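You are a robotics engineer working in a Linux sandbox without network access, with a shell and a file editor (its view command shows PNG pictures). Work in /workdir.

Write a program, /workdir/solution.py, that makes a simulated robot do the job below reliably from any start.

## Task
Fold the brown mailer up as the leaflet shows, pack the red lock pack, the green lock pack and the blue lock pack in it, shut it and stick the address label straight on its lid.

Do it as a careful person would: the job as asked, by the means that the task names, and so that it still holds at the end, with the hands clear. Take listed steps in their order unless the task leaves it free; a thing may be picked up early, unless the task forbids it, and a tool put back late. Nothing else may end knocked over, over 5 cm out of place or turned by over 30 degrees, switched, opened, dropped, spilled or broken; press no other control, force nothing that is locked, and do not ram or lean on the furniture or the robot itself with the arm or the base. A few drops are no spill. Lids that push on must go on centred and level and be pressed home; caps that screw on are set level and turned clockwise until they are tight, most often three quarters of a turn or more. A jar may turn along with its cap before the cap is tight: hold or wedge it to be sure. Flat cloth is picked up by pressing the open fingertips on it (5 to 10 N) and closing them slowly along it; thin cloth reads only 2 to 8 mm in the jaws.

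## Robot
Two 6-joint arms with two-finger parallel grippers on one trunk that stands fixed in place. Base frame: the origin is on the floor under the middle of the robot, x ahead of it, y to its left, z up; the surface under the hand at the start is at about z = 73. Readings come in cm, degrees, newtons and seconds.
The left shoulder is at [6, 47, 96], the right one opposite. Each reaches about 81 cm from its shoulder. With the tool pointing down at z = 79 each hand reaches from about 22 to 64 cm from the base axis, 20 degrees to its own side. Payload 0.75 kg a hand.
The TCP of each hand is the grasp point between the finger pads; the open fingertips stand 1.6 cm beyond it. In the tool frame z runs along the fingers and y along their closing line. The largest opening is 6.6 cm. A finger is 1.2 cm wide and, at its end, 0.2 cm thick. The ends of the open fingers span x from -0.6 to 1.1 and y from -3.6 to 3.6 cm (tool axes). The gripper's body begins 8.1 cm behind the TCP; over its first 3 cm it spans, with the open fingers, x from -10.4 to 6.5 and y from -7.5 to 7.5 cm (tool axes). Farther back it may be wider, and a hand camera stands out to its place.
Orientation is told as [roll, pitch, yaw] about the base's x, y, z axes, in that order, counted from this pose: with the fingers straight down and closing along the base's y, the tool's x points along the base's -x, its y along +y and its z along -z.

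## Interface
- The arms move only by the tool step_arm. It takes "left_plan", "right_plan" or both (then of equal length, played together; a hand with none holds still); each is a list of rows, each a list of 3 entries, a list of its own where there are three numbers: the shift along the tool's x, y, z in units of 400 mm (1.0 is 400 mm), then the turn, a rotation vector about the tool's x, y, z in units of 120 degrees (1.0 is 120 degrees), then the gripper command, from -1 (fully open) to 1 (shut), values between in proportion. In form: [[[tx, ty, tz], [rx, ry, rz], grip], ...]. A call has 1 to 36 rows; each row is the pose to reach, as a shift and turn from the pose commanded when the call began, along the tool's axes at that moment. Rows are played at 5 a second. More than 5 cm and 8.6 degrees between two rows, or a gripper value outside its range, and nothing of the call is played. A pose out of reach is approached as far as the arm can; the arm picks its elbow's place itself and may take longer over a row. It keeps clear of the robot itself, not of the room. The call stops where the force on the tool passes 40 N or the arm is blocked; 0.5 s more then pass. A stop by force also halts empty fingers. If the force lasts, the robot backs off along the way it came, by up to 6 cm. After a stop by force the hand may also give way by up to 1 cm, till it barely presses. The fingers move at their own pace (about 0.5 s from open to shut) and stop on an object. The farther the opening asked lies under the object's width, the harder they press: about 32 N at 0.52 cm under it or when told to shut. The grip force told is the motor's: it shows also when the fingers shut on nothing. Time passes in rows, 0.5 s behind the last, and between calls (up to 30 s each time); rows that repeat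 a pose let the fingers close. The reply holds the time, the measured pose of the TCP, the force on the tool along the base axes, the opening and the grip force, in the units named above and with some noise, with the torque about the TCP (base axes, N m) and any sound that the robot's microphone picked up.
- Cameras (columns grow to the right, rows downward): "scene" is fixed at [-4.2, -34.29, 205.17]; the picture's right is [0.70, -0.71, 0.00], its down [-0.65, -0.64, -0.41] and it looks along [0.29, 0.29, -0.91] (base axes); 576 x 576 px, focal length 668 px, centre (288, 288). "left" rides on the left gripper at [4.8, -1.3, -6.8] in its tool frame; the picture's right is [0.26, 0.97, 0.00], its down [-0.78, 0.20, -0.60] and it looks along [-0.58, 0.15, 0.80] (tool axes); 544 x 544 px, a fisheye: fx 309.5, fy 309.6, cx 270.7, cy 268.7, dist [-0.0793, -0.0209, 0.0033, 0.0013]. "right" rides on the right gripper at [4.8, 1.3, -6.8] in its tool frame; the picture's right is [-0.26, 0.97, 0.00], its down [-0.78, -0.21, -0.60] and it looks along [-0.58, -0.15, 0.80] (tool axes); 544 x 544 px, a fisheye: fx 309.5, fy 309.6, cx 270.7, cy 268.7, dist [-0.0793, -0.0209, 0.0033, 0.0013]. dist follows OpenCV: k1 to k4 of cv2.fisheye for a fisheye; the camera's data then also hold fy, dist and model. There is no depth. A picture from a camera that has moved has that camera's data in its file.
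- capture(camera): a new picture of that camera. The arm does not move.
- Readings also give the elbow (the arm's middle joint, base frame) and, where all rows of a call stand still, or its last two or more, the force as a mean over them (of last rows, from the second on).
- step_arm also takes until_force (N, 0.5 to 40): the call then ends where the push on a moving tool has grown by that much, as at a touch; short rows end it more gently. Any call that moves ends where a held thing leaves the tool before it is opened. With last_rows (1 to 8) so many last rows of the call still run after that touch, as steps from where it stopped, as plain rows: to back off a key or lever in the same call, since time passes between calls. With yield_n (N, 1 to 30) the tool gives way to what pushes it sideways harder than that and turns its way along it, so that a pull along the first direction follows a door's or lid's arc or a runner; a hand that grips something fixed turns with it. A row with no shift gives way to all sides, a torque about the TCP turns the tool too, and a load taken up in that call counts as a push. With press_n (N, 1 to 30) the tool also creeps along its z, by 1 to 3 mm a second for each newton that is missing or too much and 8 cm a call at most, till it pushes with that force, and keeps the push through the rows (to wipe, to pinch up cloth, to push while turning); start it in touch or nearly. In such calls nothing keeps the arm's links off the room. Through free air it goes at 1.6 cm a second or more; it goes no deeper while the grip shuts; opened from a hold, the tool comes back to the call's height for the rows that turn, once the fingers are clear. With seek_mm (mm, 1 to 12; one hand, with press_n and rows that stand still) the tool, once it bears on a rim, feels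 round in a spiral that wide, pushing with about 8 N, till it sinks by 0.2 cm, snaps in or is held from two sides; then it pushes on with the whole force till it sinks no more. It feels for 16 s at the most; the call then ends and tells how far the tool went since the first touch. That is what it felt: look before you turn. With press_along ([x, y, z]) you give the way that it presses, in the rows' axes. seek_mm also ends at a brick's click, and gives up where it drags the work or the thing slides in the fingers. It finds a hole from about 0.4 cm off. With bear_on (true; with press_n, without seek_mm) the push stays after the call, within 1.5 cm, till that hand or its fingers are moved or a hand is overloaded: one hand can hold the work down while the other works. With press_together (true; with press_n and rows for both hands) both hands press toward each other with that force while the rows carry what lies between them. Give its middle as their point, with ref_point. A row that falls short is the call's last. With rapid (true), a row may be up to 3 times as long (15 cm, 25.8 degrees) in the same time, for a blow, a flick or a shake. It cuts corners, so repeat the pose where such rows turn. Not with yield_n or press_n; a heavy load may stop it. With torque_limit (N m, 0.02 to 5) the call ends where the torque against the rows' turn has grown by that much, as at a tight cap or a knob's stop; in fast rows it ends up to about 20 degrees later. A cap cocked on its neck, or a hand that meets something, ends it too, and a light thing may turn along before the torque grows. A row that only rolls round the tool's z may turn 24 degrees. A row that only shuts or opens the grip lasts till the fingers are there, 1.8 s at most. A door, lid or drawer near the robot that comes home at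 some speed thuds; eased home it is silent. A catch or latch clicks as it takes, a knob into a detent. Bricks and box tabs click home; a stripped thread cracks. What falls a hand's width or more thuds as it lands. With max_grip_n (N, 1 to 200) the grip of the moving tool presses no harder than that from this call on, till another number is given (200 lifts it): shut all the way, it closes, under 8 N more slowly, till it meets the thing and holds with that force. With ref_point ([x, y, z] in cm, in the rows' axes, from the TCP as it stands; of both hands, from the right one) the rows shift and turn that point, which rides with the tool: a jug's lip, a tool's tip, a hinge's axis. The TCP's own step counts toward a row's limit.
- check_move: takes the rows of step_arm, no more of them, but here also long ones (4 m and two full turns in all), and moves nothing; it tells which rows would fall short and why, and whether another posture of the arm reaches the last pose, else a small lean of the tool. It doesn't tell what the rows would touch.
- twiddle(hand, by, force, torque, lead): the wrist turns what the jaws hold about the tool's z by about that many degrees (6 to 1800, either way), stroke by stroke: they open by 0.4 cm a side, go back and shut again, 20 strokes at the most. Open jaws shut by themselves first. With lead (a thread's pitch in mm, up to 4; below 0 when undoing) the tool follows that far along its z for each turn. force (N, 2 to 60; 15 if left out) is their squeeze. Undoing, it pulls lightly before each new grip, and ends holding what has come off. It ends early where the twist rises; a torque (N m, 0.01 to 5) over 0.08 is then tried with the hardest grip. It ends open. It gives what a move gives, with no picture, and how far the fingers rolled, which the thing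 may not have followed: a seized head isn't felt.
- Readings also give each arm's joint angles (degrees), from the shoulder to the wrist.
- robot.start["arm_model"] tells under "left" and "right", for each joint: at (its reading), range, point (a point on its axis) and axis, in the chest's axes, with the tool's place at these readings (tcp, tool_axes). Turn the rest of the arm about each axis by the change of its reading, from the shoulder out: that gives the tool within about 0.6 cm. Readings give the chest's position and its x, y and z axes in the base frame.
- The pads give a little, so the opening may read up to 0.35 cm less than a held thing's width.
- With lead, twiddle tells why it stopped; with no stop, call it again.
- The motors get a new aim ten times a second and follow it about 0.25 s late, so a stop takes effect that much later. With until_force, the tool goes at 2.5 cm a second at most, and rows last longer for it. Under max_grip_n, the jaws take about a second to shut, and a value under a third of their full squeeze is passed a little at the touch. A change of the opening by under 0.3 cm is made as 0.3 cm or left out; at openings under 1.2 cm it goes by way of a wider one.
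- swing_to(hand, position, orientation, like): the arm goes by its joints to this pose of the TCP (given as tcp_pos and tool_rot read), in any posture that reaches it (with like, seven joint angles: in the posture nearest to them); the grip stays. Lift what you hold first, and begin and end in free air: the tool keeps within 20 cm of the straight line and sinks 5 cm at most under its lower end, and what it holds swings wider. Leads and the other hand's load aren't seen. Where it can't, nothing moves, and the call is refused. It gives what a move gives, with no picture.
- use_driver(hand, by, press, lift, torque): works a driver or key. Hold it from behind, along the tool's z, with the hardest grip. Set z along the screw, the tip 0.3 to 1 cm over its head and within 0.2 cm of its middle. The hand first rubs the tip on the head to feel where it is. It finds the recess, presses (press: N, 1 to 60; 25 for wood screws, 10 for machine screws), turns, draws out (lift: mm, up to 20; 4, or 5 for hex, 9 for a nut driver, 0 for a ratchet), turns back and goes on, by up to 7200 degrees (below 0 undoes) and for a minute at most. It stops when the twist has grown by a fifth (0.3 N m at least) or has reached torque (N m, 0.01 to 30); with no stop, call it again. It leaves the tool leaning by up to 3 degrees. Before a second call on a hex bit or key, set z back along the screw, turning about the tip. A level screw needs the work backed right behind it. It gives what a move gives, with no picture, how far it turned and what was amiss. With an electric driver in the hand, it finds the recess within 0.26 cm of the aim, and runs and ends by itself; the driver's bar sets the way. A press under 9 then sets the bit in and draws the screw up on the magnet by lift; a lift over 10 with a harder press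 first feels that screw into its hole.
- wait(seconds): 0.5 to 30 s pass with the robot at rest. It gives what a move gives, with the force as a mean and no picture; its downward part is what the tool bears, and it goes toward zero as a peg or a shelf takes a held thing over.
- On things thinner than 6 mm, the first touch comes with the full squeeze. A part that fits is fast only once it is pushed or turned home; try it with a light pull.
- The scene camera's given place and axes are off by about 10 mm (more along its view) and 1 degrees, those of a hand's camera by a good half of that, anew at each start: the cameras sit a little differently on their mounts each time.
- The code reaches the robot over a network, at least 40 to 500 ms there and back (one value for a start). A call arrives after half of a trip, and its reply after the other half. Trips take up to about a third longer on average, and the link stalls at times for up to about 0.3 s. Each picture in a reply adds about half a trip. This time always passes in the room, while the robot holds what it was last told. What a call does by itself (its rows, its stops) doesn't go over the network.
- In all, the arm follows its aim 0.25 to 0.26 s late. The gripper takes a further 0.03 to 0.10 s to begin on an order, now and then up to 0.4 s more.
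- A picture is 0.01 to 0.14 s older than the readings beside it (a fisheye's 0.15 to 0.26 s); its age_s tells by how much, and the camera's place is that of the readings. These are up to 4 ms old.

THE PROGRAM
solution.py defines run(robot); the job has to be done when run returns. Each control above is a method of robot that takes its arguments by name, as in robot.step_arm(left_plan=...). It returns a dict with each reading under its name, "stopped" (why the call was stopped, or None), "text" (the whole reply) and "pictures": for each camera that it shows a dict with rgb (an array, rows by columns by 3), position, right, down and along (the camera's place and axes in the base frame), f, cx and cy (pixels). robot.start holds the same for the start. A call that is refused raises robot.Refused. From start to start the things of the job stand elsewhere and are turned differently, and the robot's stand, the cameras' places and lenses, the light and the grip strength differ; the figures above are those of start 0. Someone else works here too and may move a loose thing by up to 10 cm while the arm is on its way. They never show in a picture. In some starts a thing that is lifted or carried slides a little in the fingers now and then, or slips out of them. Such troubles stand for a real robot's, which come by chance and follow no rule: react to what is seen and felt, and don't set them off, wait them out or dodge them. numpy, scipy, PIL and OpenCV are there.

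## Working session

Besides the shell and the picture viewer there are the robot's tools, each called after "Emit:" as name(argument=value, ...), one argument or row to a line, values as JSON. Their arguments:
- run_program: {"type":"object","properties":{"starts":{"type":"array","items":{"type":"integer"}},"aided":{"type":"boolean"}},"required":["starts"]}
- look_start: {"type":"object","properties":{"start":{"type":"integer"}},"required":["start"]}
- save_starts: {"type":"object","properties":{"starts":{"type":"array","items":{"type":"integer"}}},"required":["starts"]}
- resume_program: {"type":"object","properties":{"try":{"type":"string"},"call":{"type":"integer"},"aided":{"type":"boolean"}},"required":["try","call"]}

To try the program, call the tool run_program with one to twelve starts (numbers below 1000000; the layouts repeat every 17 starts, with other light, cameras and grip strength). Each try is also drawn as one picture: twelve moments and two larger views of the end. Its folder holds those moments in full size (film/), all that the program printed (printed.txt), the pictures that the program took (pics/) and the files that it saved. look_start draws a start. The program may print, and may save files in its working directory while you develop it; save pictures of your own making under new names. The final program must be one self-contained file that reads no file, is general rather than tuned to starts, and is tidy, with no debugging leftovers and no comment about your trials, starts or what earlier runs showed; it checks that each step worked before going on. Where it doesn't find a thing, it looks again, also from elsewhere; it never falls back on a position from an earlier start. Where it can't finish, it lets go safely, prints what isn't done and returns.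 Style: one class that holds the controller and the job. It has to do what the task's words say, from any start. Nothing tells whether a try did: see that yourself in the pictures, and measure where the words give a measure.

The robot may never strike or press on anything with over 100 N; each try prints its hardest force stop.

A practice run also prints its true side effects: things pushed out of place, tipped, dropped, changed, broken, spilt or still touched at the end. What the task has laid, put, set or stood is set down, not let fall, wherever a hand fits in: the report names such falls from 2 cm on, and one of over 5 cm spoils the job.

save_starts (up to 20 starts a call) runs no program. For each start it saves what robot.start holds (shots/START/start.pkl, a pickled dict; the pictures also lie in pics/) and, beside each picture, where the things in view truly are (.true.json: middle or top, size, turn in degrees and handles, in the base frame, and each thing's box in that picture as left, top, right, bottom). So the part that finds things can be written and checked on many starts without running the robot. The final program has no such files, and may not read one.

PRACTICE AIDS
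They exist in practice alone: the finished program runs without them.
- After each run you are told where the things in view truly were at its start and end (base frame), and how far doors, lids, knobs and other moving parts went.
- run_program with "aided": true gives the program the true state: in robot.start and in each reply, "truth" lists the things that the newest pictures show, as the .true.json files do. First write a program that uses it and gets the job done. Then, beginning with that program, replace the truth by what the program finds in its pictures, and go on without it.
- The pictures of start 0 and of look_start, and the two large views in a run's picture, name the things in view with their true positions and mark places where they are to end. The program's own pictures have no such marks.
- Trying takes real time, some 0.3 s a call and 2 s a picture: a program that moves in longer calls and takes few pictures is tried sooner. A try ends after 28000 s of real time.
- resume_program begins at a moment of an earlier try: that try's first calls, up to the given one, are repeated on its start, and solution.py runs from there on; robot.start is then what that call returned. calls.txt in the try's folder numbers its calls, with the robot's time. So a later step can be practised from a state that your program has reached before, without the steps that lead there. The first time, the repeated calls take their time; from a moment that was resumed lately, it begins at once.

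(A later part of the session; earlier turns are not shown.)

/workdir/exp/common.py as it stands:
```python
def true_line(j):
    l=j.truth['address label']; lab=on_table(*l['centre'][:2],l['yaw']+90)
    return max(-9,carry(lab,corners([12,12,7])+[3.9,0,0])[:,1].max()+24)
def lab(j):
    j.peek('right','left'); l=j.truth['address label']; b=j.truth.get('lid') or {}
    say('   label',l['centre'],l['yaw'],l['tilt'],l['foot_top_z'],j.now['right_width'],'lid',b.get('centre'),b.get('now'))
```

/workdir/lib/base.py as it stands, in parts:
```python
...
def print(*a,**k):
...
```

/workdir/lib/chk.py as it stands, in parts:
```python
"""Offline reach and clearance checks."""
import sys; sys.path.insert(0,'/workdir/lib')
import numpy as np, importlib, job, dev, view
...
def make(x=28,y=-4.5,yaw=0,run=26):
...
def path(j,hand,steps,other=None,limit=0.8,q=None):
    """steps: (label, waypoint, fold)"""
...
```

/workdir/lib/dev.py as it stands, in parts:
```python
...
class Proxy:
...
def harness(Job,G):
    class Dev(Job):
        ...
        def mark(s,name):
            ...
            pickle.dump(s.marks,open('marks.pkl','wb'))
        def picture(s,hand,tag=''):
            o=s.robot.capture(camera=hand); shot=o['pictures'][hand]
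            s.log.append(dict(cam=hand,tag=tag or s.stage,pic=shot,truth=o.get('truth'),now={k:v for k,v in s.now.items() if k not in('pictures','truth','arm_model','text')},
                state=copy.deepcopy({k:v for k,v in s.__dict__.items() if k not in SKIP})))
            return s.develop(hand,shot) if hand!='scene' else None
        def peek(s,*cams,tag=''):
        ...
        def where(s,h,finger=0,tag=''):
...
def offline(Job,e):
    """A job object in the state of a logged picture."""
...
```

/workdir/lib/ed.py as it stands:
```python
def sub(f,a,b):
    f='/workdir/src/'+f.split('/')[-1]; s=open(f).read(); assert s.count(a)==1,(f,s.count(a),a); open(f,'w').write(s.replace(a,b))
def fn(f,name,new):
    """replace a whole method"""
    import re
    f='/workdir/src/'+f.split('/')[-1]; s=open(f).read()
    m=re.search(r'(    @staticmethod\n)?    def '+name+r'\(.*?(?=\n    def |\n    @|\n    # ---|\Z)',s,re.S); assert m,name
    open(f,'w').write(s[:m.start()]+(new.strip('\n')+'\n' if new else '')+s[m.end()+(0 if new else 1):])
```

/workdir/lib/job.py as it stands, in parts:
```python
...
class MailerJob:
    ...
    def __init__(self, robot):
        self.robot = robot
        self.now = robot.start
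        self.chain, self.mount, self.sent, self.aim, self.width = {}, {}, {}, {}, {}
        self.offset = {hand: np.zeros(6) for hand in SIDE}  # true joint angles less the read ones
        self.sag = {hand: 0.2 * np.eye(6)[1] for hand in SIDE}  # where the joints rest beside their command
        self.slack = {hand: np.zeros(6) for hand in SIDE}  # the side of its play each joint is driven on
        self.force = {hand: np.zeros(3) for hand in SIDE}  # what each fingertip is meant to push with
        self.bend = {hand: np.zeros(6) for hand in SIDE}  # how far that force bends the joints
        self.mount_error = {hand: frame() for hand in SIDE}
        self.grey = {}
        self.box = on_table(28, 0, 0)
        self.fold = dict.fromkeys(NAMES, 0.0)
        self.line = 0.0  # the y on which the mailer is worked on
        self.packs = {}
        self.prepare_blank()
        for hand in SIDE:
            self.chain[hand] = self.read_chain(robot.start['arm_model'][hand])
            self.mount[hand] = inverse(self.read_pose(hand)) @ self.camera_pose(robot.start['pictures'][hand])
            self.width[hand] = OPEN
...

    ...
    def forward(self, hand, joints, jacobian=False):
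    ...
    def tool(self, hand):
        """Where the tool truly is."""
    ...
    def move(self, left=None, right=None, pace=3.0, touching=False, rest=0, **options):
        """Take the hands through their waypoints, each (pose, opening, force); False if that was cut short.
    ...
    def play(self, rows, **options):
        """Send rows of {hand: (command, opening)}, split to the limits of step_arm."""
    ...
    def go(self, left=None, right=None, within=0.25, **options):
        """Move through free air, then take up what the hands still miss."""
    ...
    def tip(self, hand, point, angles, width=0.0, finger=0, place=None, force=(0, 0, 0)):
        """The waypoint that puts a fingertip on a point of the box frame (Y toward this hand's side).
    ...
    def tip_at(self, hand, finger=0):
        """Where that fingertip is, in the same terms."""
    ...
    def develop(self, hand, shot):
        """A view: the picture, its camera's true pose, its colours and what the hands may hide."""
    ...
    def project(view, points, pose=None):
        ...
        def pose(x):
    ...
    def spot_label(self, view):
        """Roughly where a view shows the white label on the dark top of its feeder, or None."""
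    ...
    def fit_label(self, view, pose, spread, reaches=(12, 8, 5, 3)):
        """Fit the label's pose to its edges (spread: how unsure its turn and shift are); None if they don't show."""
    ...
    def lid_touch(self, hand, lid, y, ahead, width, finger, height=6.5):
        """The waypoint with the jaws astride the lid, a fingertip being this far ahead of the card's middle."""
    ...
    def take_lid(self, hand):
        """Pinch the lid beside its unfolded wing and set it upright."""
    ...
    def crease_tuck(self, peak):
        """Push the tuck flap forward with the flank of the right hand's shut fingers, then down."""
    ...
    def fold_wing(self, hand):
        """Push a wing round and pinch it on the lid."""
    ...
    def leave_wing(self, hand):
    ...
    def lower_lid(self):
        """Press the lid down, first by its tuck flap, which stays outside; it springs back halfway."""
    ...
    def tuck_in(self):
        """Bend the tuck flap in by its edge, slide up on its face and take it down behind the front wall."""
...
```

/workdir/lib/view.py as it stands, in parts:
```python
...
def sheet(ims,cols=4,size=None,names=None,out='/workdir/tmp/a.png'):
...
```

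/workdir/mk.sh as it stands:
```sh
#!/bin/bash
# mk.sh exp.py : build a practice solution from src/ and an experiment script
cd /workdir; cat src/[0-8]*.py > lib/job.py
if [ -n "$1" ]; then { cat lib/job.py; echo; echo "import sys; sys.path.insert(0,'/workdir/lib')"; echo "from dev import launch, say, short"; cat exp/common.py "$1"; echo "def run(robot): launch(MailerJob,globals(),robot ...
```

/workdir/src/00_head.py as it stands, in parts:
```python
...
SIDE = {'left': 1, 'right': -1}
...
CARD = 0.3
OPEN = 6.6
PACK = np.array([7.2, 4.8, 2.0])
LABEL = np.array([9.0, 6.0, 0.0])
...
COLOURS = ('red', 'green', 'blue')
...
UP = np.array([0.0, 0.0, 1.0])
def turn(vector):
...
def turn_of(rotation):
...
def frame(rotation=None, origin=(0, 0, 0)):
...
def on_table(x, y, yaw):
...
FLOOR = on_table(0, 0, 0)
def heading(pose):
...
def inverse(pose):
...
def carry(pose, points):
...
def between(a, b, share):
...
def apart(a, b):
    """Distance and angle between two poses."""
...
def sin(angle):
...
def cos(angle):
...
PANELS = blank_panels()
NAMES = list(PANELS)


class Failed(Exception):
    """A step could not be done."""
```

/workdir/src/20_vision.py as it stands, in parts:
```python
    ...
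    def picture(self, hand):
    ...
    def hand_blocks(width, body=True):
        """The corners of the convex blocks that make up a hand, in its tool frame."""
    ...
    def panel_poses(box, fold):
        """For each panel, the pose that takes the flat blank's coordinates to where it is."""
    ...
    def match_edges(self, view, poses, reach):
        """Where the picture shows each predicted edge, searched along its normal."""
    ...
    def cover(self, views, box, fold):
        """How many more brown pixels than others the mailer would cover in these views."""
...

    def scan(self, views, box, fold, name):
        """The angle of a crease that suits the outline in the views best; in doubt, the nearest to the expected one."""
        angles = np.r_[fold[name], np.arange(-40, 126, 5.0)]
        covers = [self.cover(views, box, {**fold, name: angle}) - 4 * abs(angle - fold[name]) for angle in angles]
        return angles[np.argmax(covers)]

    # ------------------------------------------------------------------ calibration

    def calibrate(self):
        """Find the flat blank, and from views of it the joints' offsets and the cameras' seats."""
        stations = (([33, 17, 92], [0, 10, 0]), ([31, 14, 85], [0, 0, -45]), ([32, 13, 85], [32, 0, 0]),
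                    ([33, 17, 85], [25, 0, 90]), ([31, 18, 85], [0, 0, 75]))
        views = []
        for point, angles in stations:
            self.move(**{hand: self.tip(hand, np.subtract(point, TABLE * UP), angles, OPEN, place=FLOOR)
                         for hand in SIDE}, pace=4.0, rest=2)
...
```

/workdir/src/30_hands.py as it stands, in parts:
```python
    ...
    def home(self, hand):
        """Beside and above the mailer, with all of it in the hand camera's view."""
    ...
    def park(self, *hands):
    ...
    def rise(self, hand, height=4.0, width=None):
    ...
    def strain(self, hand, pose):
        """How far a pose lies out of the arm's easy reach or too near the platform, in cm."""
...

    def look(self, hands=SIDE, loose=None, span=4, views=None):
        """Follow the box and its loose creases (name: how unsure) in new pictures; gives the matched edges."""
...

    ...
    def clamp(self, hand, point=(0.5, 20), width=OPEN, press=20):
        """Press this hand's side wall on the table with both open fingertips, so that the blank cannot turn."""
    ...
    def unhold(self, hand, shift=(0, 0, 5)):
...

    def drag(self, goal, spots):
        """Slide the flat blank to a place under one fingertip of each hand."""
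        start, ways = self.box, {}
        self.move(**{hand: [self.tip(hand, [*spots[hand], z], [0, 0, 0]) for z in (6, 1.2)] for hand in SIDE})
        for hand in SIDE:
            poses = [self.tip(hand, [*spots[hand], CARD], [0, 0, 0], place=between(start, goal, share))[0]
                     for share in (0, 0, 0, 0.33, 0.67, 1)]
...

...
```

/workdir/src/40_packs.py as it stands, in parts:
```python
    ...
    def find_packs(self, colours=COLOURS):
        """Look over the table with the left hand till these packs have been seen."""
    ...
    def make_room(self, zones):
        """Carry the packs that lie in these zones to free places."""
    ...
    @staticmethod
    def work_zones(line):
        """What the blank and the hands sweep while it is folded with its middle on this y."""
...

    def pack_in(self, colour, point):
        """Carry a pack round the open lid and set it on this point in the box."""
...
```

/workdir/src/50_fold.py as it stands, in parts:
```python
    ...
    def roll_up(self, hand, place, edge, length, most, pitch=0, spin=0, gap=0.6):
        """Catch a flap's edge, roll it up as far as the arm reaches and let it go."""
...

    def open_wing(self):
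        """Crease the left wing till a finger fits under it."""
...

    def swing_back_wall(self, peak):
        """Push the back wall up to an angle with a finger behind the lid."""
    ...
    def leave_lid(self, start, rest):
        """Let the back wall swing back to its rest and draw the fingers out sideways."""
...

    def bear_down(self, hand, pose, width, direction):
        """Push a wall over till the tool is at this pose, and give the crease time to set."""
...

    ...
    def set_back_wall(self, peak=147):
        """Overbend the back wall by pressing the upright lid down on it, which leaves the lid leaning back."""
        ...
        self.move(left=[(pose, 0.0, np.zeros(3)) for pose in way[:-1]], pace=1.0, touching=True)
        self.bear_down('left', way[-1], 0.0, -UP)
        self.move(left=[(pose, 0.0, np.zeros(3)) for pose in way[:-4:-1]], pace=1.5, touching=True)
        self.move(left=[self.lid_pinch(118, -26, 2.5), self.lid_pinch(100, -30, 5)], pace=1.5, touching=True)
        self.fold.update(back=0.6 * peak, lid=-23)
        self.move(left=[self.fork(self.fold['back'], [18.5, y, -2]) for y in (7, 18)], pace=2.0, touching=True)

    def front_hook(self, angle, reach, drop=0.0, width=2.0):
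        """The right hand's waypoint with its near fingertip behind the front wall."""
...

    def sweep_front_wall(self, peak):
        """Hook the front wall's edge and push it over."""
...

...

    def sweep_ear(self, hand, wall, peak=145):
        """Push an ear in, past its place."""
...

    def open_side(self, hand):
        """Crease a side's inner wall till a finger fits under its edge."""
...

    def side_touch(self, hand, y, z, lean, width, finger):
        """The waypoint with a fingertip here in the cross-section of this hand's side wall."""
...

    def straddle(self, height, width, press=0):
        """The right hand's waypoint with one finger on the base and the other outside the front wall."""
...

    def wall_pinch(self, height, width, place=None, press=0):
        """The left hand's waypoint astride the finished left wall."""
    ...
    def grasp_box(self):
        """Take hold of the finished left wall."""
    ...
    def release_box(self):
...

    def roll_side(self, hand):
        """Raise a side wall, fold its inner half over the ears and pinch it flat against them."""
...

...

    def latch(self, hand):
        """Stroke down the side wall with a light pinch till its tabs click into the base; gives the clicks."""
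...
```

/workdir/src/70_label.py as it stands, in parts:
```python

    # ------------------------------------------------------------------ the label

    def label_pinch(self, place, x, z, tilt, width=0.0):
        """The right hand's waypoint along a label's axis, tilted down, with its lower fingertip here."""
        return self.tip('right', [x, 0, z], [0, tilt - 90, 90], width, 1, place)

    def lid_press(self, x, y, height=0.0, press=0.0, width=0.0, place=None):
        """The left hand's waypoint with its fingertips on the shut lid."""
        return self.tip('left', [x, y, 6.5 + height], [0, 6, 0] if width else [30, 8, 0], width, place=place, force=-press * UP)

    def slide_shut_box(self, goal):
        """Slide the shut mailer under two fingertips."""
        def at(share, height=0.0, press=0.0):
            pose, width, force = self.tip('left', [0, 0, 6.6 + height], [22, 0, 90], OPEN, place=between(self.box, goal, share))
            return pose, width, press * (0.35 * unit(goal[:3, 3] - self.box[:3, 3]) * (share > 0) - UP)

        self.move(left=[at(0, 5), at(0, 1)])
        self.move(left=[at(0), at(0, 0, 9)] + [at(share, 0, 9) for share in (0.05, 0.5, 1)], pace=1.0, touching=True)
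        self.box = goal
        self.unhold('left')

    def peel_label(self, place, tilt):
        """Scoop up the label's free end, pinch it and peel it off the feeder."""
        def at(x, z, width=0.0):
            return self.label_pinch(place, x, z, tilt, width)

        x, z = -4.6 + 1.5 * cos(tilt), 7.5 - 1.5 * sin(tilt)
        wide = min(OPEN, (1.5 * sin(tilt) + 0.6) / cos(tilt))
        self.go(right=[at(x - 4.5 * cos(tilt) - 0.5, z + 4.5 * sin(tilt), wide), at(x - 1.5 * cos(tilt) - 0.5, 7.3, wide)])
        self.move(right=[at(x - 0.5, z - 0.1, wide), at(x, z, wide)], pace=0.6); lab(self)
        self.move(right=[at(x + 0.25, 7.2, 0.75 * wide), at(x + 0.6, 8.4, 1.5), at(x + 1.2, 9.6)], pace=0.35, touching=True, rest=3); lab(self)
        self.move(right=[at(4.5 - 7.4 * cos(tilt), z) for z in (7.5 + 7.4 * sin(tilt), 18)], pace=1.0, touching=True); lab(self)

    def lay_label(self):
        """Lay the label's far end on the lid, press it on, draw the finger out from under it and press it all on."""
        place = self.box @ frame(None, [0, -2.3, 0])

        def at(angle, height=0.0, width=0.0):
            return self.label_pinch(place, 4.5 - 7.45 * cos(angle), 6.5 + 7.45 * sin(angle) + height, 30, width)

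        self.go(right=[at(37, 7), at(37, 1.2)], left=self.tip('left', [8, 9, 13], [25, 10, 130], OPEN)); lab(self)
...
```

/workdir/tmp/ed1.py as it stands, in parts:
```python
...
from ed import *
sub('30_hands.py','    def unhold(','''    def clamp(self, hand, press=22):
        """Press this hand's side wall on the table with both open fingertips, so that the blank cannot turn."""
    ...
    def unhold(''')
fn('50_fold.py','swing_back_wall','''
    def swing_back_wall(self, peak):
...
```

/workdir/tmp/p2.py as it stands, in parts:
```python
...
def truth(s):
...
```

```bash
cd /workdir && cp -r src tmp/src_0 && cat > tmp/e1.py <<'EOF'
import sys,re; sys.path.insert(0,'/workdir/lib')
from ed import *
# debug calls on lines of their own
for f in ('30_hands','40_packs','50_fold','60_shut','70_label'):
    p=f'/workdir/src/{f}.py'; out=[]
    for l in open(p).read().split('\n'):
        m=re.match(r'^( +)(\S.*?); ((self\.(peek|where)|say|lab)\(.*)$',l)
        if m and not re.match(r'(self\.(peek|where)|say|lab)\(',m.group(2)):
            ind=m.group(1)
            if m.group(2).startswith('pace='): ind=' '*8
            out+=[m.group(1)+m.group(2),ind+m.group(3)]
        else: out.append(l)
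    open(p,'w').write('\n'.join(out))
sub('00_head.py','''class Failed(Exception):
    """A step could not be done."""


''','')
sub('00_head.py',"NAMES = list(PANELS)\n","NAMES = list(PANELS)\nFailed = RuntimeError  # a step could not be done\n")
sub('00_head.py',"        self.packs = {}\n","        self.leftmost = 0.0  # the greatest y on which a pack is known to have the table under it\n        self.packs = {}\n        self.label = None  # its pose on the feeder\n")
fn('20_vision.py','scan','''
    def scan(self, views, box, fold, name):
        """The angle of a crease that suits the views best; in doubt, the nearest to the expected one."""
        moving = [NAMES.index(name)]
        for index, (parent, *_) in enumerate(PANELS.values()):
            moving += [index] * (parent in [NAMES[other] for other in moving])

        def score(angle):
            angles = {**fold, name: angle}
            matches = [self.match_edges(view, self.panel_poses(box, angles), 3) for view in views]
            edges = sum((m['found'][np.isin(m['panels'], moving)] - 0.45).sum() for m in matches)
            return self.cover(views, box, angles) + 60 * edges - 4 * abs(angle - fold[name])

        return max(np.r_[fold[name], np.arange(-50, 126, 5.0)], key=score)
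''')
fn('30_hands.py','bring','''
    def bring(self, x, spot, within=0.7):
        """Slide the mailer square in front of the robot, this far ahead."""
        goal = on_table(x, self.line, 0)
        for _ in range(5):
            if np.max(np.divide(apart(self.box, goal), [within, 3 * within])) < 1:
                return
            self.drag(goal, spot)
            self.park()
            self.look()
        raise Failed('the mailer could not be brought into place')
''')
sub('30_hands.py',"def drag(self, goal, spots):","def drag(self, goal, spot):")
sub('30_hands.py',"[*spots[hand], z]","[*spot, z]")
sub('30_hands.py',"[*spots[hand], CARD]","[*spot, CARD]")
sub('30_hands.py',"    def look(self","""    def feeder_gap(self, pose):
        \"\"\"How far an open hand at this pose keeps from the label's feeder.\"\"\"
        shares = np.linspace(0, 1, 5)[:, None, None, None]
        points = np.concatenate([(block[:, None] * shares + block[None] * (1 - shares)).reshape(-1, 3)
                                 for block in self.hand_blocks(OPEN)])
        x, y, z = carry(inverse(self.label) @ pose, points).T
        return np.max([np.abs(x - 2.7) - 7.2, np.abs(y) - 6, z], 0).min()

    def look(self""")

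# ---- folding
fn('50_fold.py','open_wing','''
    def open_flap(self, hand, name, least, yaw, *catch, **grasp):
        """Roll a flap up by its edge till it stays open far enough for a finger."""
        for _ in range(7):
            if self.fold[name] > least:
                return
            peak = self.fold[name] + self.roll_up(hand, self.box @ frame(turn([0, 0, yaw])), *catch, **grasp)
            self.fold[name] = max(self.fold[name], 0.5 * (peak - 13))
            self.park(hand)
            self.look(loose={name: 8, 'back': 4})
        raise Failed(f'the {name} flap could not be lifted off the table')
''')
fn('50_fold.py','open_side','')
fn('50_fold.py','bear_down','''
    def bear_down(self, hand, pose):
        """Press a wall over till the shut hand is at this pose, and give the crease time to set."""
        force = 8
        for _ in range(9):
            self.move(**{hand: (pose, 0.0, -force * UP)}, pace=1.0, touching=True, rest=3)
            miss = self.tool(hand)[2, 3] - pose[2, 3]
            say('   bear',round(force,1),round(miss,2),self.now[hand+'_contact_force'])
            force = np.clip(force + 8 * miss * (abs(miss) > 0.12), 4, 26)
        self.peek(hand)
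''')
sub('50_fold.py',"self.bear_down('left', way[-1], 0.0, -UP)","self.bear_down('left', way[-1])")
sub('50_fold.py',"self.fold.update(back=0.6 * peak, lid=-23)","self.fold.update({'back': 0.6 * peak, 'lid': -25, 'left back ear': -20, 'right back ear': -20})")
fn('50_fold.py','sweep_front_wall','''
    def sweep_front_wall(self, peak=146):
        """Hook the front wall's edge, push it over and give the crease time to set."""
        def hook(angles):
            return [self.front_hook(angle, 5.0, width=3.0) for angle in angles]

        rest = self.fold['front']
        if rest < 45:
            drop = min(1.3, 6.3 * sin(rest) - 0.6)
            self.go(right=[self.front_hook(rest, 7.0, down, OPEN) for down in (-4, drop + 0.7 * sin(rest))])
            self.play([{'right': (self.sent['right'], 3.0)}], max_grip_n=4)
            width = self.now['right_width']
            way = [self.front_hook(angle, 7.1 - (OPEN - width) / 2, drop - 0.6 * max(0, sin(angle) - sin(rest)), width)
                   for angle in np.arange(rest + 2, 58, 5)]
            self.move(right=[(pose, 3.0, force) for pose, _, force in way], pace=0.8, touching=True)
            self.where('right',-1); self.peek('right')
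        else:
            self.go(right=[self.front_hook(rest - 20, 6.0, down, 5) for down in (-5, 0)])
        self.move(right=hook(np.linspace(72, peak - 6, 8)), pace=1.0, touching=True, max_grip_n=200)
        aim = peak
        for _ in range(5):
            self.move(right=hook([aim]), pace=1.0, touching=True)
            x, _, z = self.tip_at('right', -1)
            short = peak - np.degrees(np.arctan2(z - CARD / 2, -x - 5.9))
            say('   front',round(aim),round(short,1),self.now['right_contact_force'])
            if short < 1.5:
                break
            aim = min(peak + 18, aim + short)
        self.now = self.robot.wait(seconds=18)
        self.peek('right')
        self.move(right=hook(np.linspace(aim, 70, 7)) + [self.front_hook(70, 5, -6, 3.0)], pace=1.5, touching=True)
        self.fold.update({'front': 0.6 * peak, 'left front ear': -15, 'right front ear': -15})
''')
sub('50_fold.py',"def sweep_ear(self, hand, wall, peak=145):","def sweep_ear(self, hand, wall, peak):")
sub('50_fold.py',"""    def straddle(self, height, width, press=0):""","""    def straddle(self, height, width, press=0):""")
sub('50_fold.py',"    def roll_side(self, hand):",'''    def shift_box(self, goal):
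        """Slide the box to a place by its left wall, which stays in the hand."""
        self.move(left=[self.wall_pinch(1.6, 0, between(self.box, goal, share), 3) for share in (0, 0.5, 1)],
                  pace=1.5, touching=True, rest=1)
        self.box = goal

    def right_side_place(self):
        """A place for the box where the right hand gets at its side, within reach and clear of the feeder."""
        def cost(place):
            poses = [place @ touch for touch in touches]
            cramped = max(self.strain('right', pose) for pose in poses) + self.strain('left', place @ hold)
            near = max(0, 2.0 - min(self.feeder_gap(pose) for pose in poses[:2]))
            return 5 * cramped + 3 * near + abs(heading(place)) / 12 + abs(place[0, 3] - 37) / 6 + abs(place[1, 3] - 6) / 8

        touches = [inverse(self.box) @ self.side_touch('right', *point)[0] for point in (
            (23.3, 1, 52, OPEN, -1), (20, 1, 52, OPEN, -1), (5.6, 6.7, -10, 0.4, 1), (8.5, 1.2, 0, 0.9, 1), (9, 8.3, 30, OPEN, -1))]
        hold = inverse(self.box) @ self.wall_pinch(1.6, 0)[0]
        return min((on_table(x, y, yaw) for x in (33, 36, 39) for y in range(2, 14, 2) for yaw in (0, 12)), key=cost)

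    def roll_side(self, hand):''')
open('/workdir/src/80_job.py','w').write('''
    # ------------------------------------------------------------------ the job, step by step

    def survey(self):
        self.calibrate()
        self.find_packs()
        self.find_label()
        self.leftmost = max(pack[1, 3] for pack in self.packs.values())
        self.line = min(1.0, self.leftmost - 19.5)

    def clear_table(self):
        """Put the packs where the blank and the hands won't meet them, and lay the blank square."""
        goal = on_table(27.7, self.line, 0)
        parts = ([[x, y, 0] for x in (-6, 6) for y in (-23, 23)], [[x, y, 0] for x in (-12, 21) for y in (-14.5, 14.5)],
                 [[x, y, 0] for x in (21, 29.4) for y in (-8, 8)])
        swept = [np.concatenate([carry(between(self.box, goal, share), part) for share in (0, 0.5, 1)]) for part in parts]
        self.make_room(self.work_zones() + swept)
        self.park()
        self.look()

    def raise_lid(self):
        """Crease the back wall, so that the lid stands off the table."""
        for _ in range(4):
            self.bring(27.7, (9, 12))
            self.open_flap('left', 'left wing', 12.5, 0, (19.9, 13.6), 5.4, 44, pitch=-22)
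            self.clamp('right')
            self.swing_back_wall(95)
            self.peek('left')
            self.leave_lid(95, 52)
            self.unhold('right')
            self.park()
            self.look(loose={'back': 15, 'left wing': 8, 'lid': 4})
            if self.fold['back'] > 30:
                return
        raise Failed('the lid could not be raised')

    def fold_front(self):
        for _ in range(4):
            self.bring(37.5, (1, 18.5))
            self.open_flap('right', 'front', 11, -90, (3.2, 12.2), 6.3, 40, pitch=12, gap=0.4)
            self.hold('left', (2.5, 2.5), (26, 5, -78), 15)
            self.sweep_front_wall()
            self.unhold('left', (0, 4, 10))
            self.park()
            self.look(loose={'front': 15, 'back': 5, 'left front ear': 15, 'right front ear': 15})
            if self.fold['front'] > 78:
                return
        raise Failed('the front wall does not stay up')

    def fold_back(self):
        for _ in range(3):
            self.bring(37.5, (1, 18.5), 1.5)
            self.clamp('right')
            self.set_back_wall()
            self.unhold('right')
            self.park()
            self.look(loose={'back': 15, 'lid': 15, 'left back ear': 15, 'right back ear': 15, 'left wing': 8, 'front': 5})
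            if self.fold['back'] > 78:
                return
        raise Failed('the back wall does not stay up')

    def open_sides(self):
        self.bring(37.5, (1, 18.5), 1.5)
        for hand in SIDE:
            self.open_flap(hand, f'{hand} inner', 12.5, 0, (-0.8, 22.55), 6.25, 44, pitch=-6, spin=180, gap=0.45)

    def fold_left_ears(self):
        for _ in range(3):
            walls = [wall for wall in ('front', 'back') if self.fold[f'left {wall} ear'] < 60]
            if not walls:
                return
            self.clamp('right', (-1.2, 14.0), 4.8)
            for wall in walls:
                self.sweep_ear('left', wall, 145)
            self.unhold('right', (0, 0, 12))
            self.park()
            self.look(loose={'left front ear': 15, 'left back ear': 15, 'front': 5, 'back': 5, 'lid': 5, 'left inner': 4})
        raise Failed('the left ears do not stay in')

    def fold_left_side(self):
        self.go(right=[self.straddle(height, 6.2) for height in (12, 1.5)])
        self.move(right=[self.straddle(CARD, *step) for step in ((6.2, 0), (6.2, 14), (3.5, 14))], pace=0.5, touching=True, rest=3)
        flat = self.roll_side('left')
        clicks = self.latch('left')
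        say('   flat',flat,'clicks',clicks); self.peek('left')
        self.move(right=self.straddle(CARD, 6.2), touching=True)
        self.unhold('right', (0, 0, 12))
        self.side_folded('left')
        self.park()
        self.look(loose={'lid': 5, 'right inner': 5, 'right front ear': 5, 'right back ear': 5})
        if not flat:
            raise Failed('the left side could not be rolled in')

    def side_folded(self, side):
        self.fold.update({f'{side} outer': 90, f'{side} top': 81, f'{side} inner': 98, f'{side} front ear': 90,
                          f'{side} back ear': 90, 'front': 90, 'back': 89})

    def fold_right_ears(self):
        if not self.grasp_box():
            raise Failed('the box could not be taken hold of')
        self.shift_box(self.right_side_place())
        self.look(['right'], loose={'lid': 5, 'right inner': 5, 'right front ear': 5, 'right back ear': 5})
        for _ in range(3):
            walls = [wall for wall in ('front', 'back') if self.fold[f'right {wall} ear'] < 60]
            if not walls:
                return
            for wall in walls:
                self.sweep_ear('right', wall, 152)
            self.park('right')
            self.look(['right'], loose={'right front ear': 15, 'right back ear': 15, 'lid': 5, 'right inner': 4})
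        raise Failed('the right ears do not stay in')

    def fold_right_side(self):
        flat = self.roll_side('right')
        clicks = self.latch('right')
        say('   flat',flat,'clicks',clicks); self.peek('right')
        self.side_folded('right')
        self.park('right')
        self.shift_box(on_table(31, self.line, 0))
        self.release_box()
        self.park('left')
        self.look(loose={'lid': 5})
        if not flat:
            raise Failed('the right side could not be rolled in')

    def pack(self):
        for colour, point in zip(COLOURS, ([0.4, -2.85, CARD], [0.4, 2.85, CARD], [0.4, 0, CARD + PACK[2]])):
            self.pack_in(colour, point)
        self.park()
        self.look(loose={'lid': 5})

    def crease_lid(self):
        """Fold the tuck flap and both wings forward."""
        if not self.take_lid('left'):
            raise Failed('the lid could not be taken hold of')
        self.crease_tuck(118)
        self.fold_wing('right')
        self.move(left=[self.lid_touch('left', 0, y, 0, 5, 0) for y in (6.5, 6.5, 17)], touching=True)
        self.fold_wing('left')
        self.move(**{hand: self.leave_wing(hand) for hand in SIDE}, pace=1.2, touching=True)
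        self.fold.update({'left wing': 100, 'right wing': 100, 'lid': -10})
        self.park()
        self.look(loose={'lid': 15, 'tuck': 8, 'left wing': 8, 'right wing': 8})

    def shut(self):
        self.lower_lid()
        self.park()
        self.look(loose={'lid': 12, 'tuck': 8})
        for _ in range(3):
            self.tuck_in()
            self.park()
            self.look(loose={'lid': 12})
            if self.fold['lid'] > 75:
                self.fold['lid'] = 91
                return
            self.fold['tuck'] = 50
            self.look(loose={'lid': 8, 'tuck': 12})
        raise Failed('the lid does not stay shut')

    def stick_label(self):
        self.slide_shut_box(on_table(39, self.line, 0))
        self.park()
        self.look()
        for _ in range(3):
            self.peel_label()
            grip = self.held_label()
            if grip is not None:
                self.lay_label(grip)
                self.press_label()
                return
            self.find_label()
        raise Failed('the label could not be peeled off')

    def steps(self):
        """The steps, under what they achieve."""
        return {'folding the mailer': [self.survey, self.clear_table, self.raise_lid, self.fold_front, self.fold_back,
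                                       self.open_sides, self.fold_left_ears, self.fold_left_side, self.fold_right_ears,
                                       self.fold_right_side],
                'packing it': [self.pack], 'shutting it': [self.crease_lid, self.shut], 'labelling it': [self.stick_label]}
''')
fn('40_packs.py','work_zones','''
    def work_zones(self):
        """What the blank and the hands sweep while it is folded."""
        return [np.array([[x, y] for x in xs for y in (-40, self.line + reach)])
                for xs, reach in (((10, 51.5), 24.5), ((22, 50.5), 33), ((10, 58), 9))]
''')
open('/workdir/src/70_label.py','w').write('''
    # ------------------------------------------------------------------ the label

    def find_label(self):
        """Look over the right of the table till the label is seen on its feeder."""
        for point, angles in (([36, 32, 22], [0, 10, 0]), ([29, 38, 22], [0, 5, 0]), ([46, 33, 22], [0, 15, 0]),
                              ([38, 44, 24], [0, 10, 0]), ([40, 22, 24], [-10, 10, 0])):
            self.move(right=self.tip('right', point, angles, OPEN, place=FLOOR), pace=4.0, rest=2)
            view = self.picture('right')
            rough = self.spot_label(view)
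            self.label = None if rough is None else self.fit_label(view, rough, [0, 0, 5, 1, 1, 0.1])
            if self.label is not None:
                return
        raise Failed('the label was not found')

    def label_pinch(self, place, x, z, tilt, width=0.0):
        """The right hand's waypoint along a label's axis, tilted down, with its lower fingertip here."""
        return self.tip('right', [x, 0, z], [0, tilt - 90, 90], width, 1, place)

    def scoop(self, tilt):
        """The waypoints that put the lower fingertip under the label's free end, and those that turn it up and pinch it."""
        x, z = -4.6 + 1.5 * cos(tilt), -1.5 * sin(tilt)
        wide = min(OPEN, (1.5 * sin(tilt) + 0.6) / cos(tilt))
        under = [(x - 4.5 * cos(tilt) - 0.5, z + 4.5 * sin(tilt), wide), (x - 1.5 * cos(tilt) - 0.5, -0.2, wide),
                 (x - 0.5, z - 0.1, wide), (x, z, wide)]
        pinch = [(x + 0.25, -0.3, 0.75 * wide), (x + 0.6, 0.9, 1.5), (x + 1.2, 2.1, 0.0)]
        return [[self.label_pinch(self.label, x, z, tilt, width) for x, z, width in way] for way in (under, pinch)]

    def peel_label(self):
        """Scoop up the label's free end, pinch it and peel it off the feeder."""
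        def cost(tilt):
            under, pinch = self.scoop(tilt)
            return max(self.strain('right', pose) for pose, _, _ in under + pinch) + abs(tilt - 64) / 50

        for _ in range(4):
            tilt, before = min(range(52, 77, 4), key=cost), self.label
            say('   tilt',tilt,round(cost(tilt),2))
            self.go(right=self.scoop(tilt)[0][0], rest=2)
            self.label = self.fit_label(self.picture('right'), before, [0, 0, 4, 1, 1, 0.3], (30, 20, 12, 8, 5, 3))
            if self.label is None:
                self.find_label()
            elif apart(before, self.label)[0] < 1.5:
                break
        say('   label at',self.label[:3,3],heading(self.label)); lab(self)
        under, pinch = self.scoop(tilt)
        self.go(right=under[:2])
        self.move(right=under[2:], pace=0.6)
        self.where('right'); lab(self)
        self.move(right=pinch, pace=0.35, touching=True, rest=3)
        lab(self)
        self.move(right=[self.label_pinch(self.label, 4.5 - 7.4 * cos(tilt), z, tilt) for z in (7.4 * sin(tilt), 10.5)],
                  pace=1.0, touching=True)

    def label_place(self):
        return self.box @ frame(None, [0, -2.3, 6.5])

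    def label_over(self, place, angle, height=0.0):
        """The waypoint that has the label's far end this high over its place, and its near end raised by this angle."""
        return self.label_pinch(place, 4.5 - 7.45 * cos(angle), 7.45 * sin(angle) + height, 30)

    def held_label(self):
        """Show the label to the left hand over the lid; how it sits in the fingers, or None if it is not there."""
        self.go(right=[self.label_over(self.label_place(), 37, height) for height in (7, 2)],
                left=self.tip('left', [8, 9, 13], [25, 10, 130], OPEN), rest=2)
        meant = self.tool('right') @ frame(np.array([[0, 0, 1], [1, 0, 0], [0, 1, 0]]).T, [0.25, 0, 1.6])
        meant = meant @ frame(turn([0, 7, 0])) @ frame(None, [2.9, 0, 0])
        view = self.picture('left')
        seen = self.fit_label(view, meant, [2, 4, 8, 0.6, 0.6, 0.2], (30, 20, 12, 8, 5, 3))
        say('   held',None if seen is None else ((inverse(meant)@seen)[:3,3],turn_of((inverse(meant)@seen)[:3,:3]))); lab(self)
        if seen is None:
            return None
        grip = inverse(meant) @ seen
        return frame(turn([0, 0, heading(grip)]), grip[:3, 3] * [1, 1, 0])

    def lid_press(self, point, steps):
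        """Move the left hand's shut fingertips over a point of the shut lid, through these (height, force)."""
        self.move(left=[self.tip('left', [*point[:2], 6.5 + height], [30, 8, 0], force=-force * UP) for height, force in steps],
                  pace=1.0, touching=True)

    def lay_label(self, grip):
        """Lay the label's far end on the lid, press it on, and draw the finger out from under the near end."""
        place = self.label_place() @ inverse(grip)
        self.go(right=self.label_over(place, 37, 1.2))
        self.move(right=[self.label_over(place, angle) for angle in (37, 30, 22, 14, 7)], pace=0.6, touching=True)
        lab(self)
        self.move(left=self.tip('left', [3.2, -2.3, 11], [30, 8, 0]))
        self.lid_press((3.2, -2.3), ((1, 0), (0, 0), (0, 8), (0, 8), (0, 0), (1, 0)))
        self.lid_press((1.0, -2.3), ((1, 0), (0, 0), (0, 8), (0, 8)))
        self.move(right=[self.label_pinch(place, x, z, 30, 1.6) for x, z in ((-2.9, 0.8), (-3.6, 0.5), (-6.5, 0.4), (-7, 5))],
                  pace=0.5, touching=True)
        self.unhold('left')
        lab(self)

    def press_label(self):
        """Press the label on from end to end, and see that it lies straight."""
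        def seen():
            self.move(left=self.tip('left', [0, 4, 14], [10, 0, 70], OPEN), right=self.home('right'), rest=2)
            label = self.fit_label(self.picture('left'), self.label_place(), [0, 0, 8, 1.5, 1.5, 0.1], (40, 25, 15, 8, 5, 3))
            if label is None:
                raise Failed('the label is not seen on the lid')
            return inverse(self.box) @ label

        label = seen()
        for x in (3.4, 1.1, -1.1, -3.4):
            self.lid_press(carry(label, [x, 0, 0]), ((1.5, 0), (0, 0), (0, 8), (0, 8), (0, 8), (0, 0), (1.5, 0)))
        self.rise('left')
        label = seen()
        say('   stuck',label[:3,3],heading(label)); lab(self)
        self.park()
        if abs(heading(label)) > 8:
            raise Failed(f'the label sits {abs(heading(label)):.0f} degrees askew')
''')
EOF
python3 tmp/e1.py && cat > exp/all.py <<'EOF'
def script(j):
    steps=[f for v in j.steps().values() for f in v]; names=[f.__name__ for f in steps]
    for f in steps[names.index(j.stage)+1 if j.stage in names else 0:]:
        f(); j.mark(f.__name__)
        if f.__name__==STOP: break
    j.peek('scene','left','right')
STOP=None
EOF
cat > exp/e46.py <<'EOF'
def script(j):
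    j.calibrate(); j.find_label(); say(j.label[:3,3],heading(j.label)); lab(j); j.line=0; j.park(); j.mark('found')
    j.box=on_table(39,0,0); j.peel_label(); lab(j); j.held_label()
EOF
./mk.sh exp/e46.py; grep -n "Failed\b" src/00_head.py; sed -n '/def set_back_wall/,/def front_hook/p' src/50_fold.py; python3 - <<'EOF'
import sys; sys.path.insert(0,'/workdir/lib')
from chk import *
j=make(39,0,0,90); P=j.label_pinch(frame(),0,0,30)[0]; print(P); print(P@ frame(np.array([[0, 0, 1], [1, 0, 0], [0, 1, 0]]).T, [0.25, 0, 1.6]))
EOF
```

```text
133:Failed = RuntimeError  # a step could not be done
    def set_back_wall(self, peak=147):
        """Overbend the back wall by pressing the upright lid down on it, which leaves the lid leaning back."""
        self.swing_back_wall(88)
        self.move(left=[self.lid_pinch(92, 0, width) for width in (5, 0.3)], pace=1.0, touching=True)
        self.grip('left', 0)
        self.where('left'); self.peek('left')
        way = [self.lid_pinch(wall, 98 - wall, 0.3)[0] for wall in np.linspace(98, peak, 8)]
        self.move(left=[(pose, 0.0, np.zeros(3)) for pose in way[:-1]], pace=1.0, touching=True)
        self.bear_down('left', way[-1], 0.0, -UP)
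        self.move(left=[(pose, 0.0, np.zeros(3)) for pose in way[:-4:-1]], pace=1.5, touching=True)
        self.move(left=[self.lid_pinch(118, -26, 2.5), self.lid_pinch(100, -30, 5)], pace=1.5, touching=True)
        self.fold.update(back=0.6 * peak, lid=-23)
        self.move(left=[self.fork(self.fold['back'], [18.5, y, -2]) for y in (7, 18)], pace=2.0, touching=True)

    def front_hook(self, angle, reach, drop=0.0, width=2.0):
[[-0.  -0.5  0.9 -1.3]
 [-1.   0.   0.   0.2]
 [-0.  -0.9 -0.5  0.9]
 [ 0.   0.   0.   1. ]]
[[ 0.9 -0.  -0.5  0.1]
 [ 0.  -1.   0.  -0. ]
 [-0.5 -0.  -0.9  0.1]
 [ 0.   0.   0.   1. ]]Traceback (most recent call last):
  File "/workdir/tmp/e1.py", line 20, in <module>
    sub('00_head.py',"        self.packs = {}\n","        self.leftmost = 0.0  # the greatest y on which a pack is known to have the table under it\n        self.packs = {}\n        self.label = None  # its pose on the feeder\n")
    ~~~^^^^^^^^^^^^^^^^^^^^^^^^^^^^^^^^^^^^^^^^^^^^^^^^^^^^^^^^^^^^^^^^^^^^^^^^^^^^^^^^^^^^^^^^^^^^^^^^^^^^^^^^^^^^^^^^^^^^^^^^^^^^^^^^^^^^^^^^^^^^^^^^^^^^^^^^^^^^^^^^^^^^^^^^^^^^^^^^^^^^^^^^^^^^^^^^^^^^^^^^^^^^^^^^^^^^^^^^^^^^^^
  File "/workdir/lib/ed.py", line 2, in sub
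    f='/workdir/src/'+f.split('/')[-1]; s=open(f).read(); assert s.count(a)==1,(f,s.count(a),a); open(f,'w').write(s.replace(a,b))
                                                                 ^^^^^^^^^^^^^
AssertionError: ('/workdir/src/00_head.py', 0, '        self.packs = {}\n')
```

```bash
cd /workdir && cp tmp/src_0/*.py src/ && sed -i "s|sub('00_head.py',\"        self.packs = {}|sub('10_motion.py',\"        self.packs = {}|; s|np.array(\[\[0, 0, 1\], \[1, 0, 0\], \[0, 1, 0\]\]).T|[[0, -1, 0], [0, 0, -1], [1, 0, 0]]|" tmp/e1.py && python3 tmp/e1.py; cat > exp/all.py <<'EOF'
def script(j):
    steps=[f for v in j.steps().values() for f in v]; names=[f.__name__ for f in steps]
    for f in steps[names.index(j.stage)+1 if j.stage in names else 0:]:
        f(); j.mark(f.__name__)
        if f.__name__==STOP: break
    j.peek('scene','left','right')
STOP=None
EOF
python3 - <<'EOF'
s=open('/workdir/lib/dev.py').read()
s=s.replace("s.log.append(dict(cam=hand,","s.log.append(dict(known={k:v['now'] for k,v in s.truth.items() if 'now' in v},cam=hand,")
s=s.replace("""        def picture(s,hand,tag=''):
            o=s.robot.capture(camera=hand); shot=o['pictures'][hand]""","""        def picture(s,hand,tag=''):
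            o=s.robot.capture(camera=hand); shot=o['pictures'][hand]""")
open('/workdir/lib/dev.py','w').write(s)
EOF
./mk.sh exp/e46.py; python3 - <<'EOF'
import sys; sys.path.insert(0,'/workdir/lib')
from chk import *
L=view.log(90); e=L[9]; j=dev.offline(MailerJob,e); v=j.develop('left',e['pic'])
meant = j.tool('right') @ frame([[0, -1, 0], [0, 0, -1], [1, 0, 0]], [0.25, 0, 1.6]); print(meant)
meant = meant @ frame(turn([0, 7, 0])) @ frame(None, [2.9, 0, 0]); print(meant[:3,3])
seen = j.fit_label(v, meant, [2, 4, 8, 0.6, 0.6, 0.2], (30, 20, 12, 8, 5, 3))
print(None if seen is None else ((inverse(meant)@seen)[:3,3],turn_of((inverse(meant)@seen)[:3,:3]),seen[:3,3]))
im=e['pic']['rgb'].copy(); im[v['hidden']>0.5]//=2
for P,c in ((meant,(255,0,0)),(seen,(0,255,0))):
    if P is not None: cv2.polylines(im,[j.project(v,carry(P,LABEL/2*[[1,1,0],[-1,1,0],[-1,-1,0],[1,-1,0]])).astype(np.int32)],True,c)
view.sheet([im[::-1,::-1]],1,900)
EOF
```

```text
[[ 0.9 -0.   0.5 38.6]
 [ 0.   1.   0.  -1.5]
 [-0.5 -0.   0.9 85.2]
 [ 0.   0.   0.   1. ]]
[40.9 -1.5 83.5]
(array([0.6, 0.2, 0. ]), array([-1.7,  1.5, -0.7]), array([41.4, -1.2, 83.2]))
```

View /workdir/tmp/a.png

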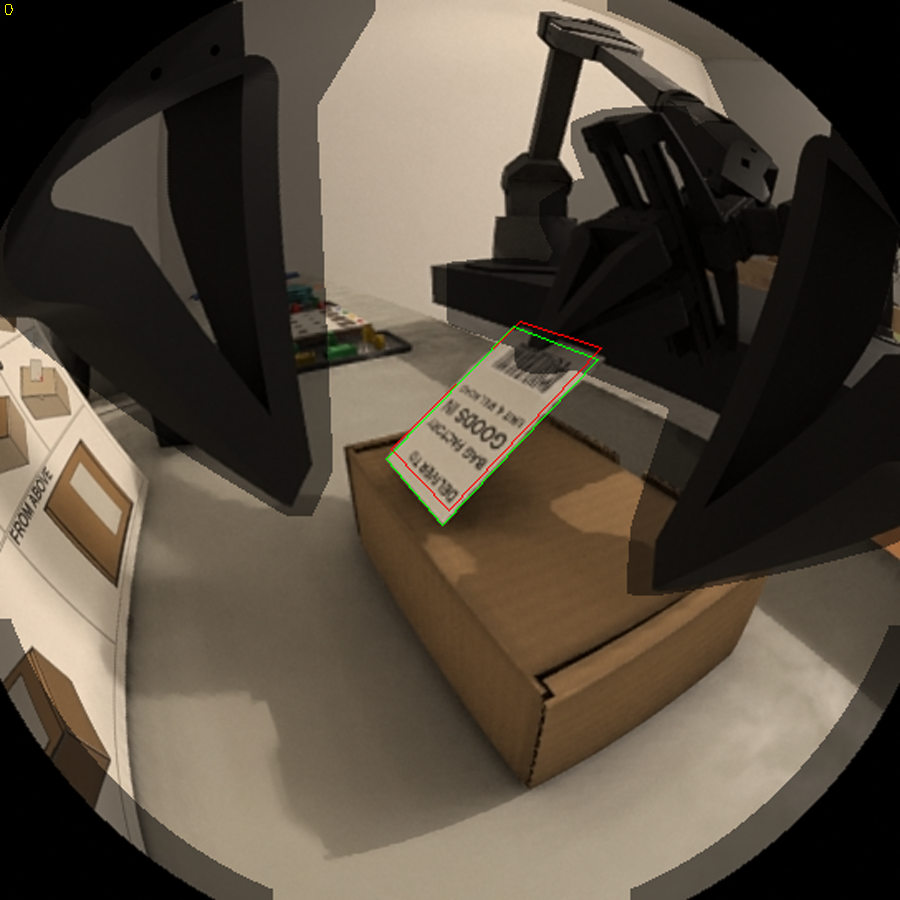

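```bash
cd /workdir && ./mk.sh exp/all.py && python3 -m pyflakes lib/job.py 2>/dev/null | grep -v "undefined name '\(say\|lab\)'"
```

```text
(no output)
```

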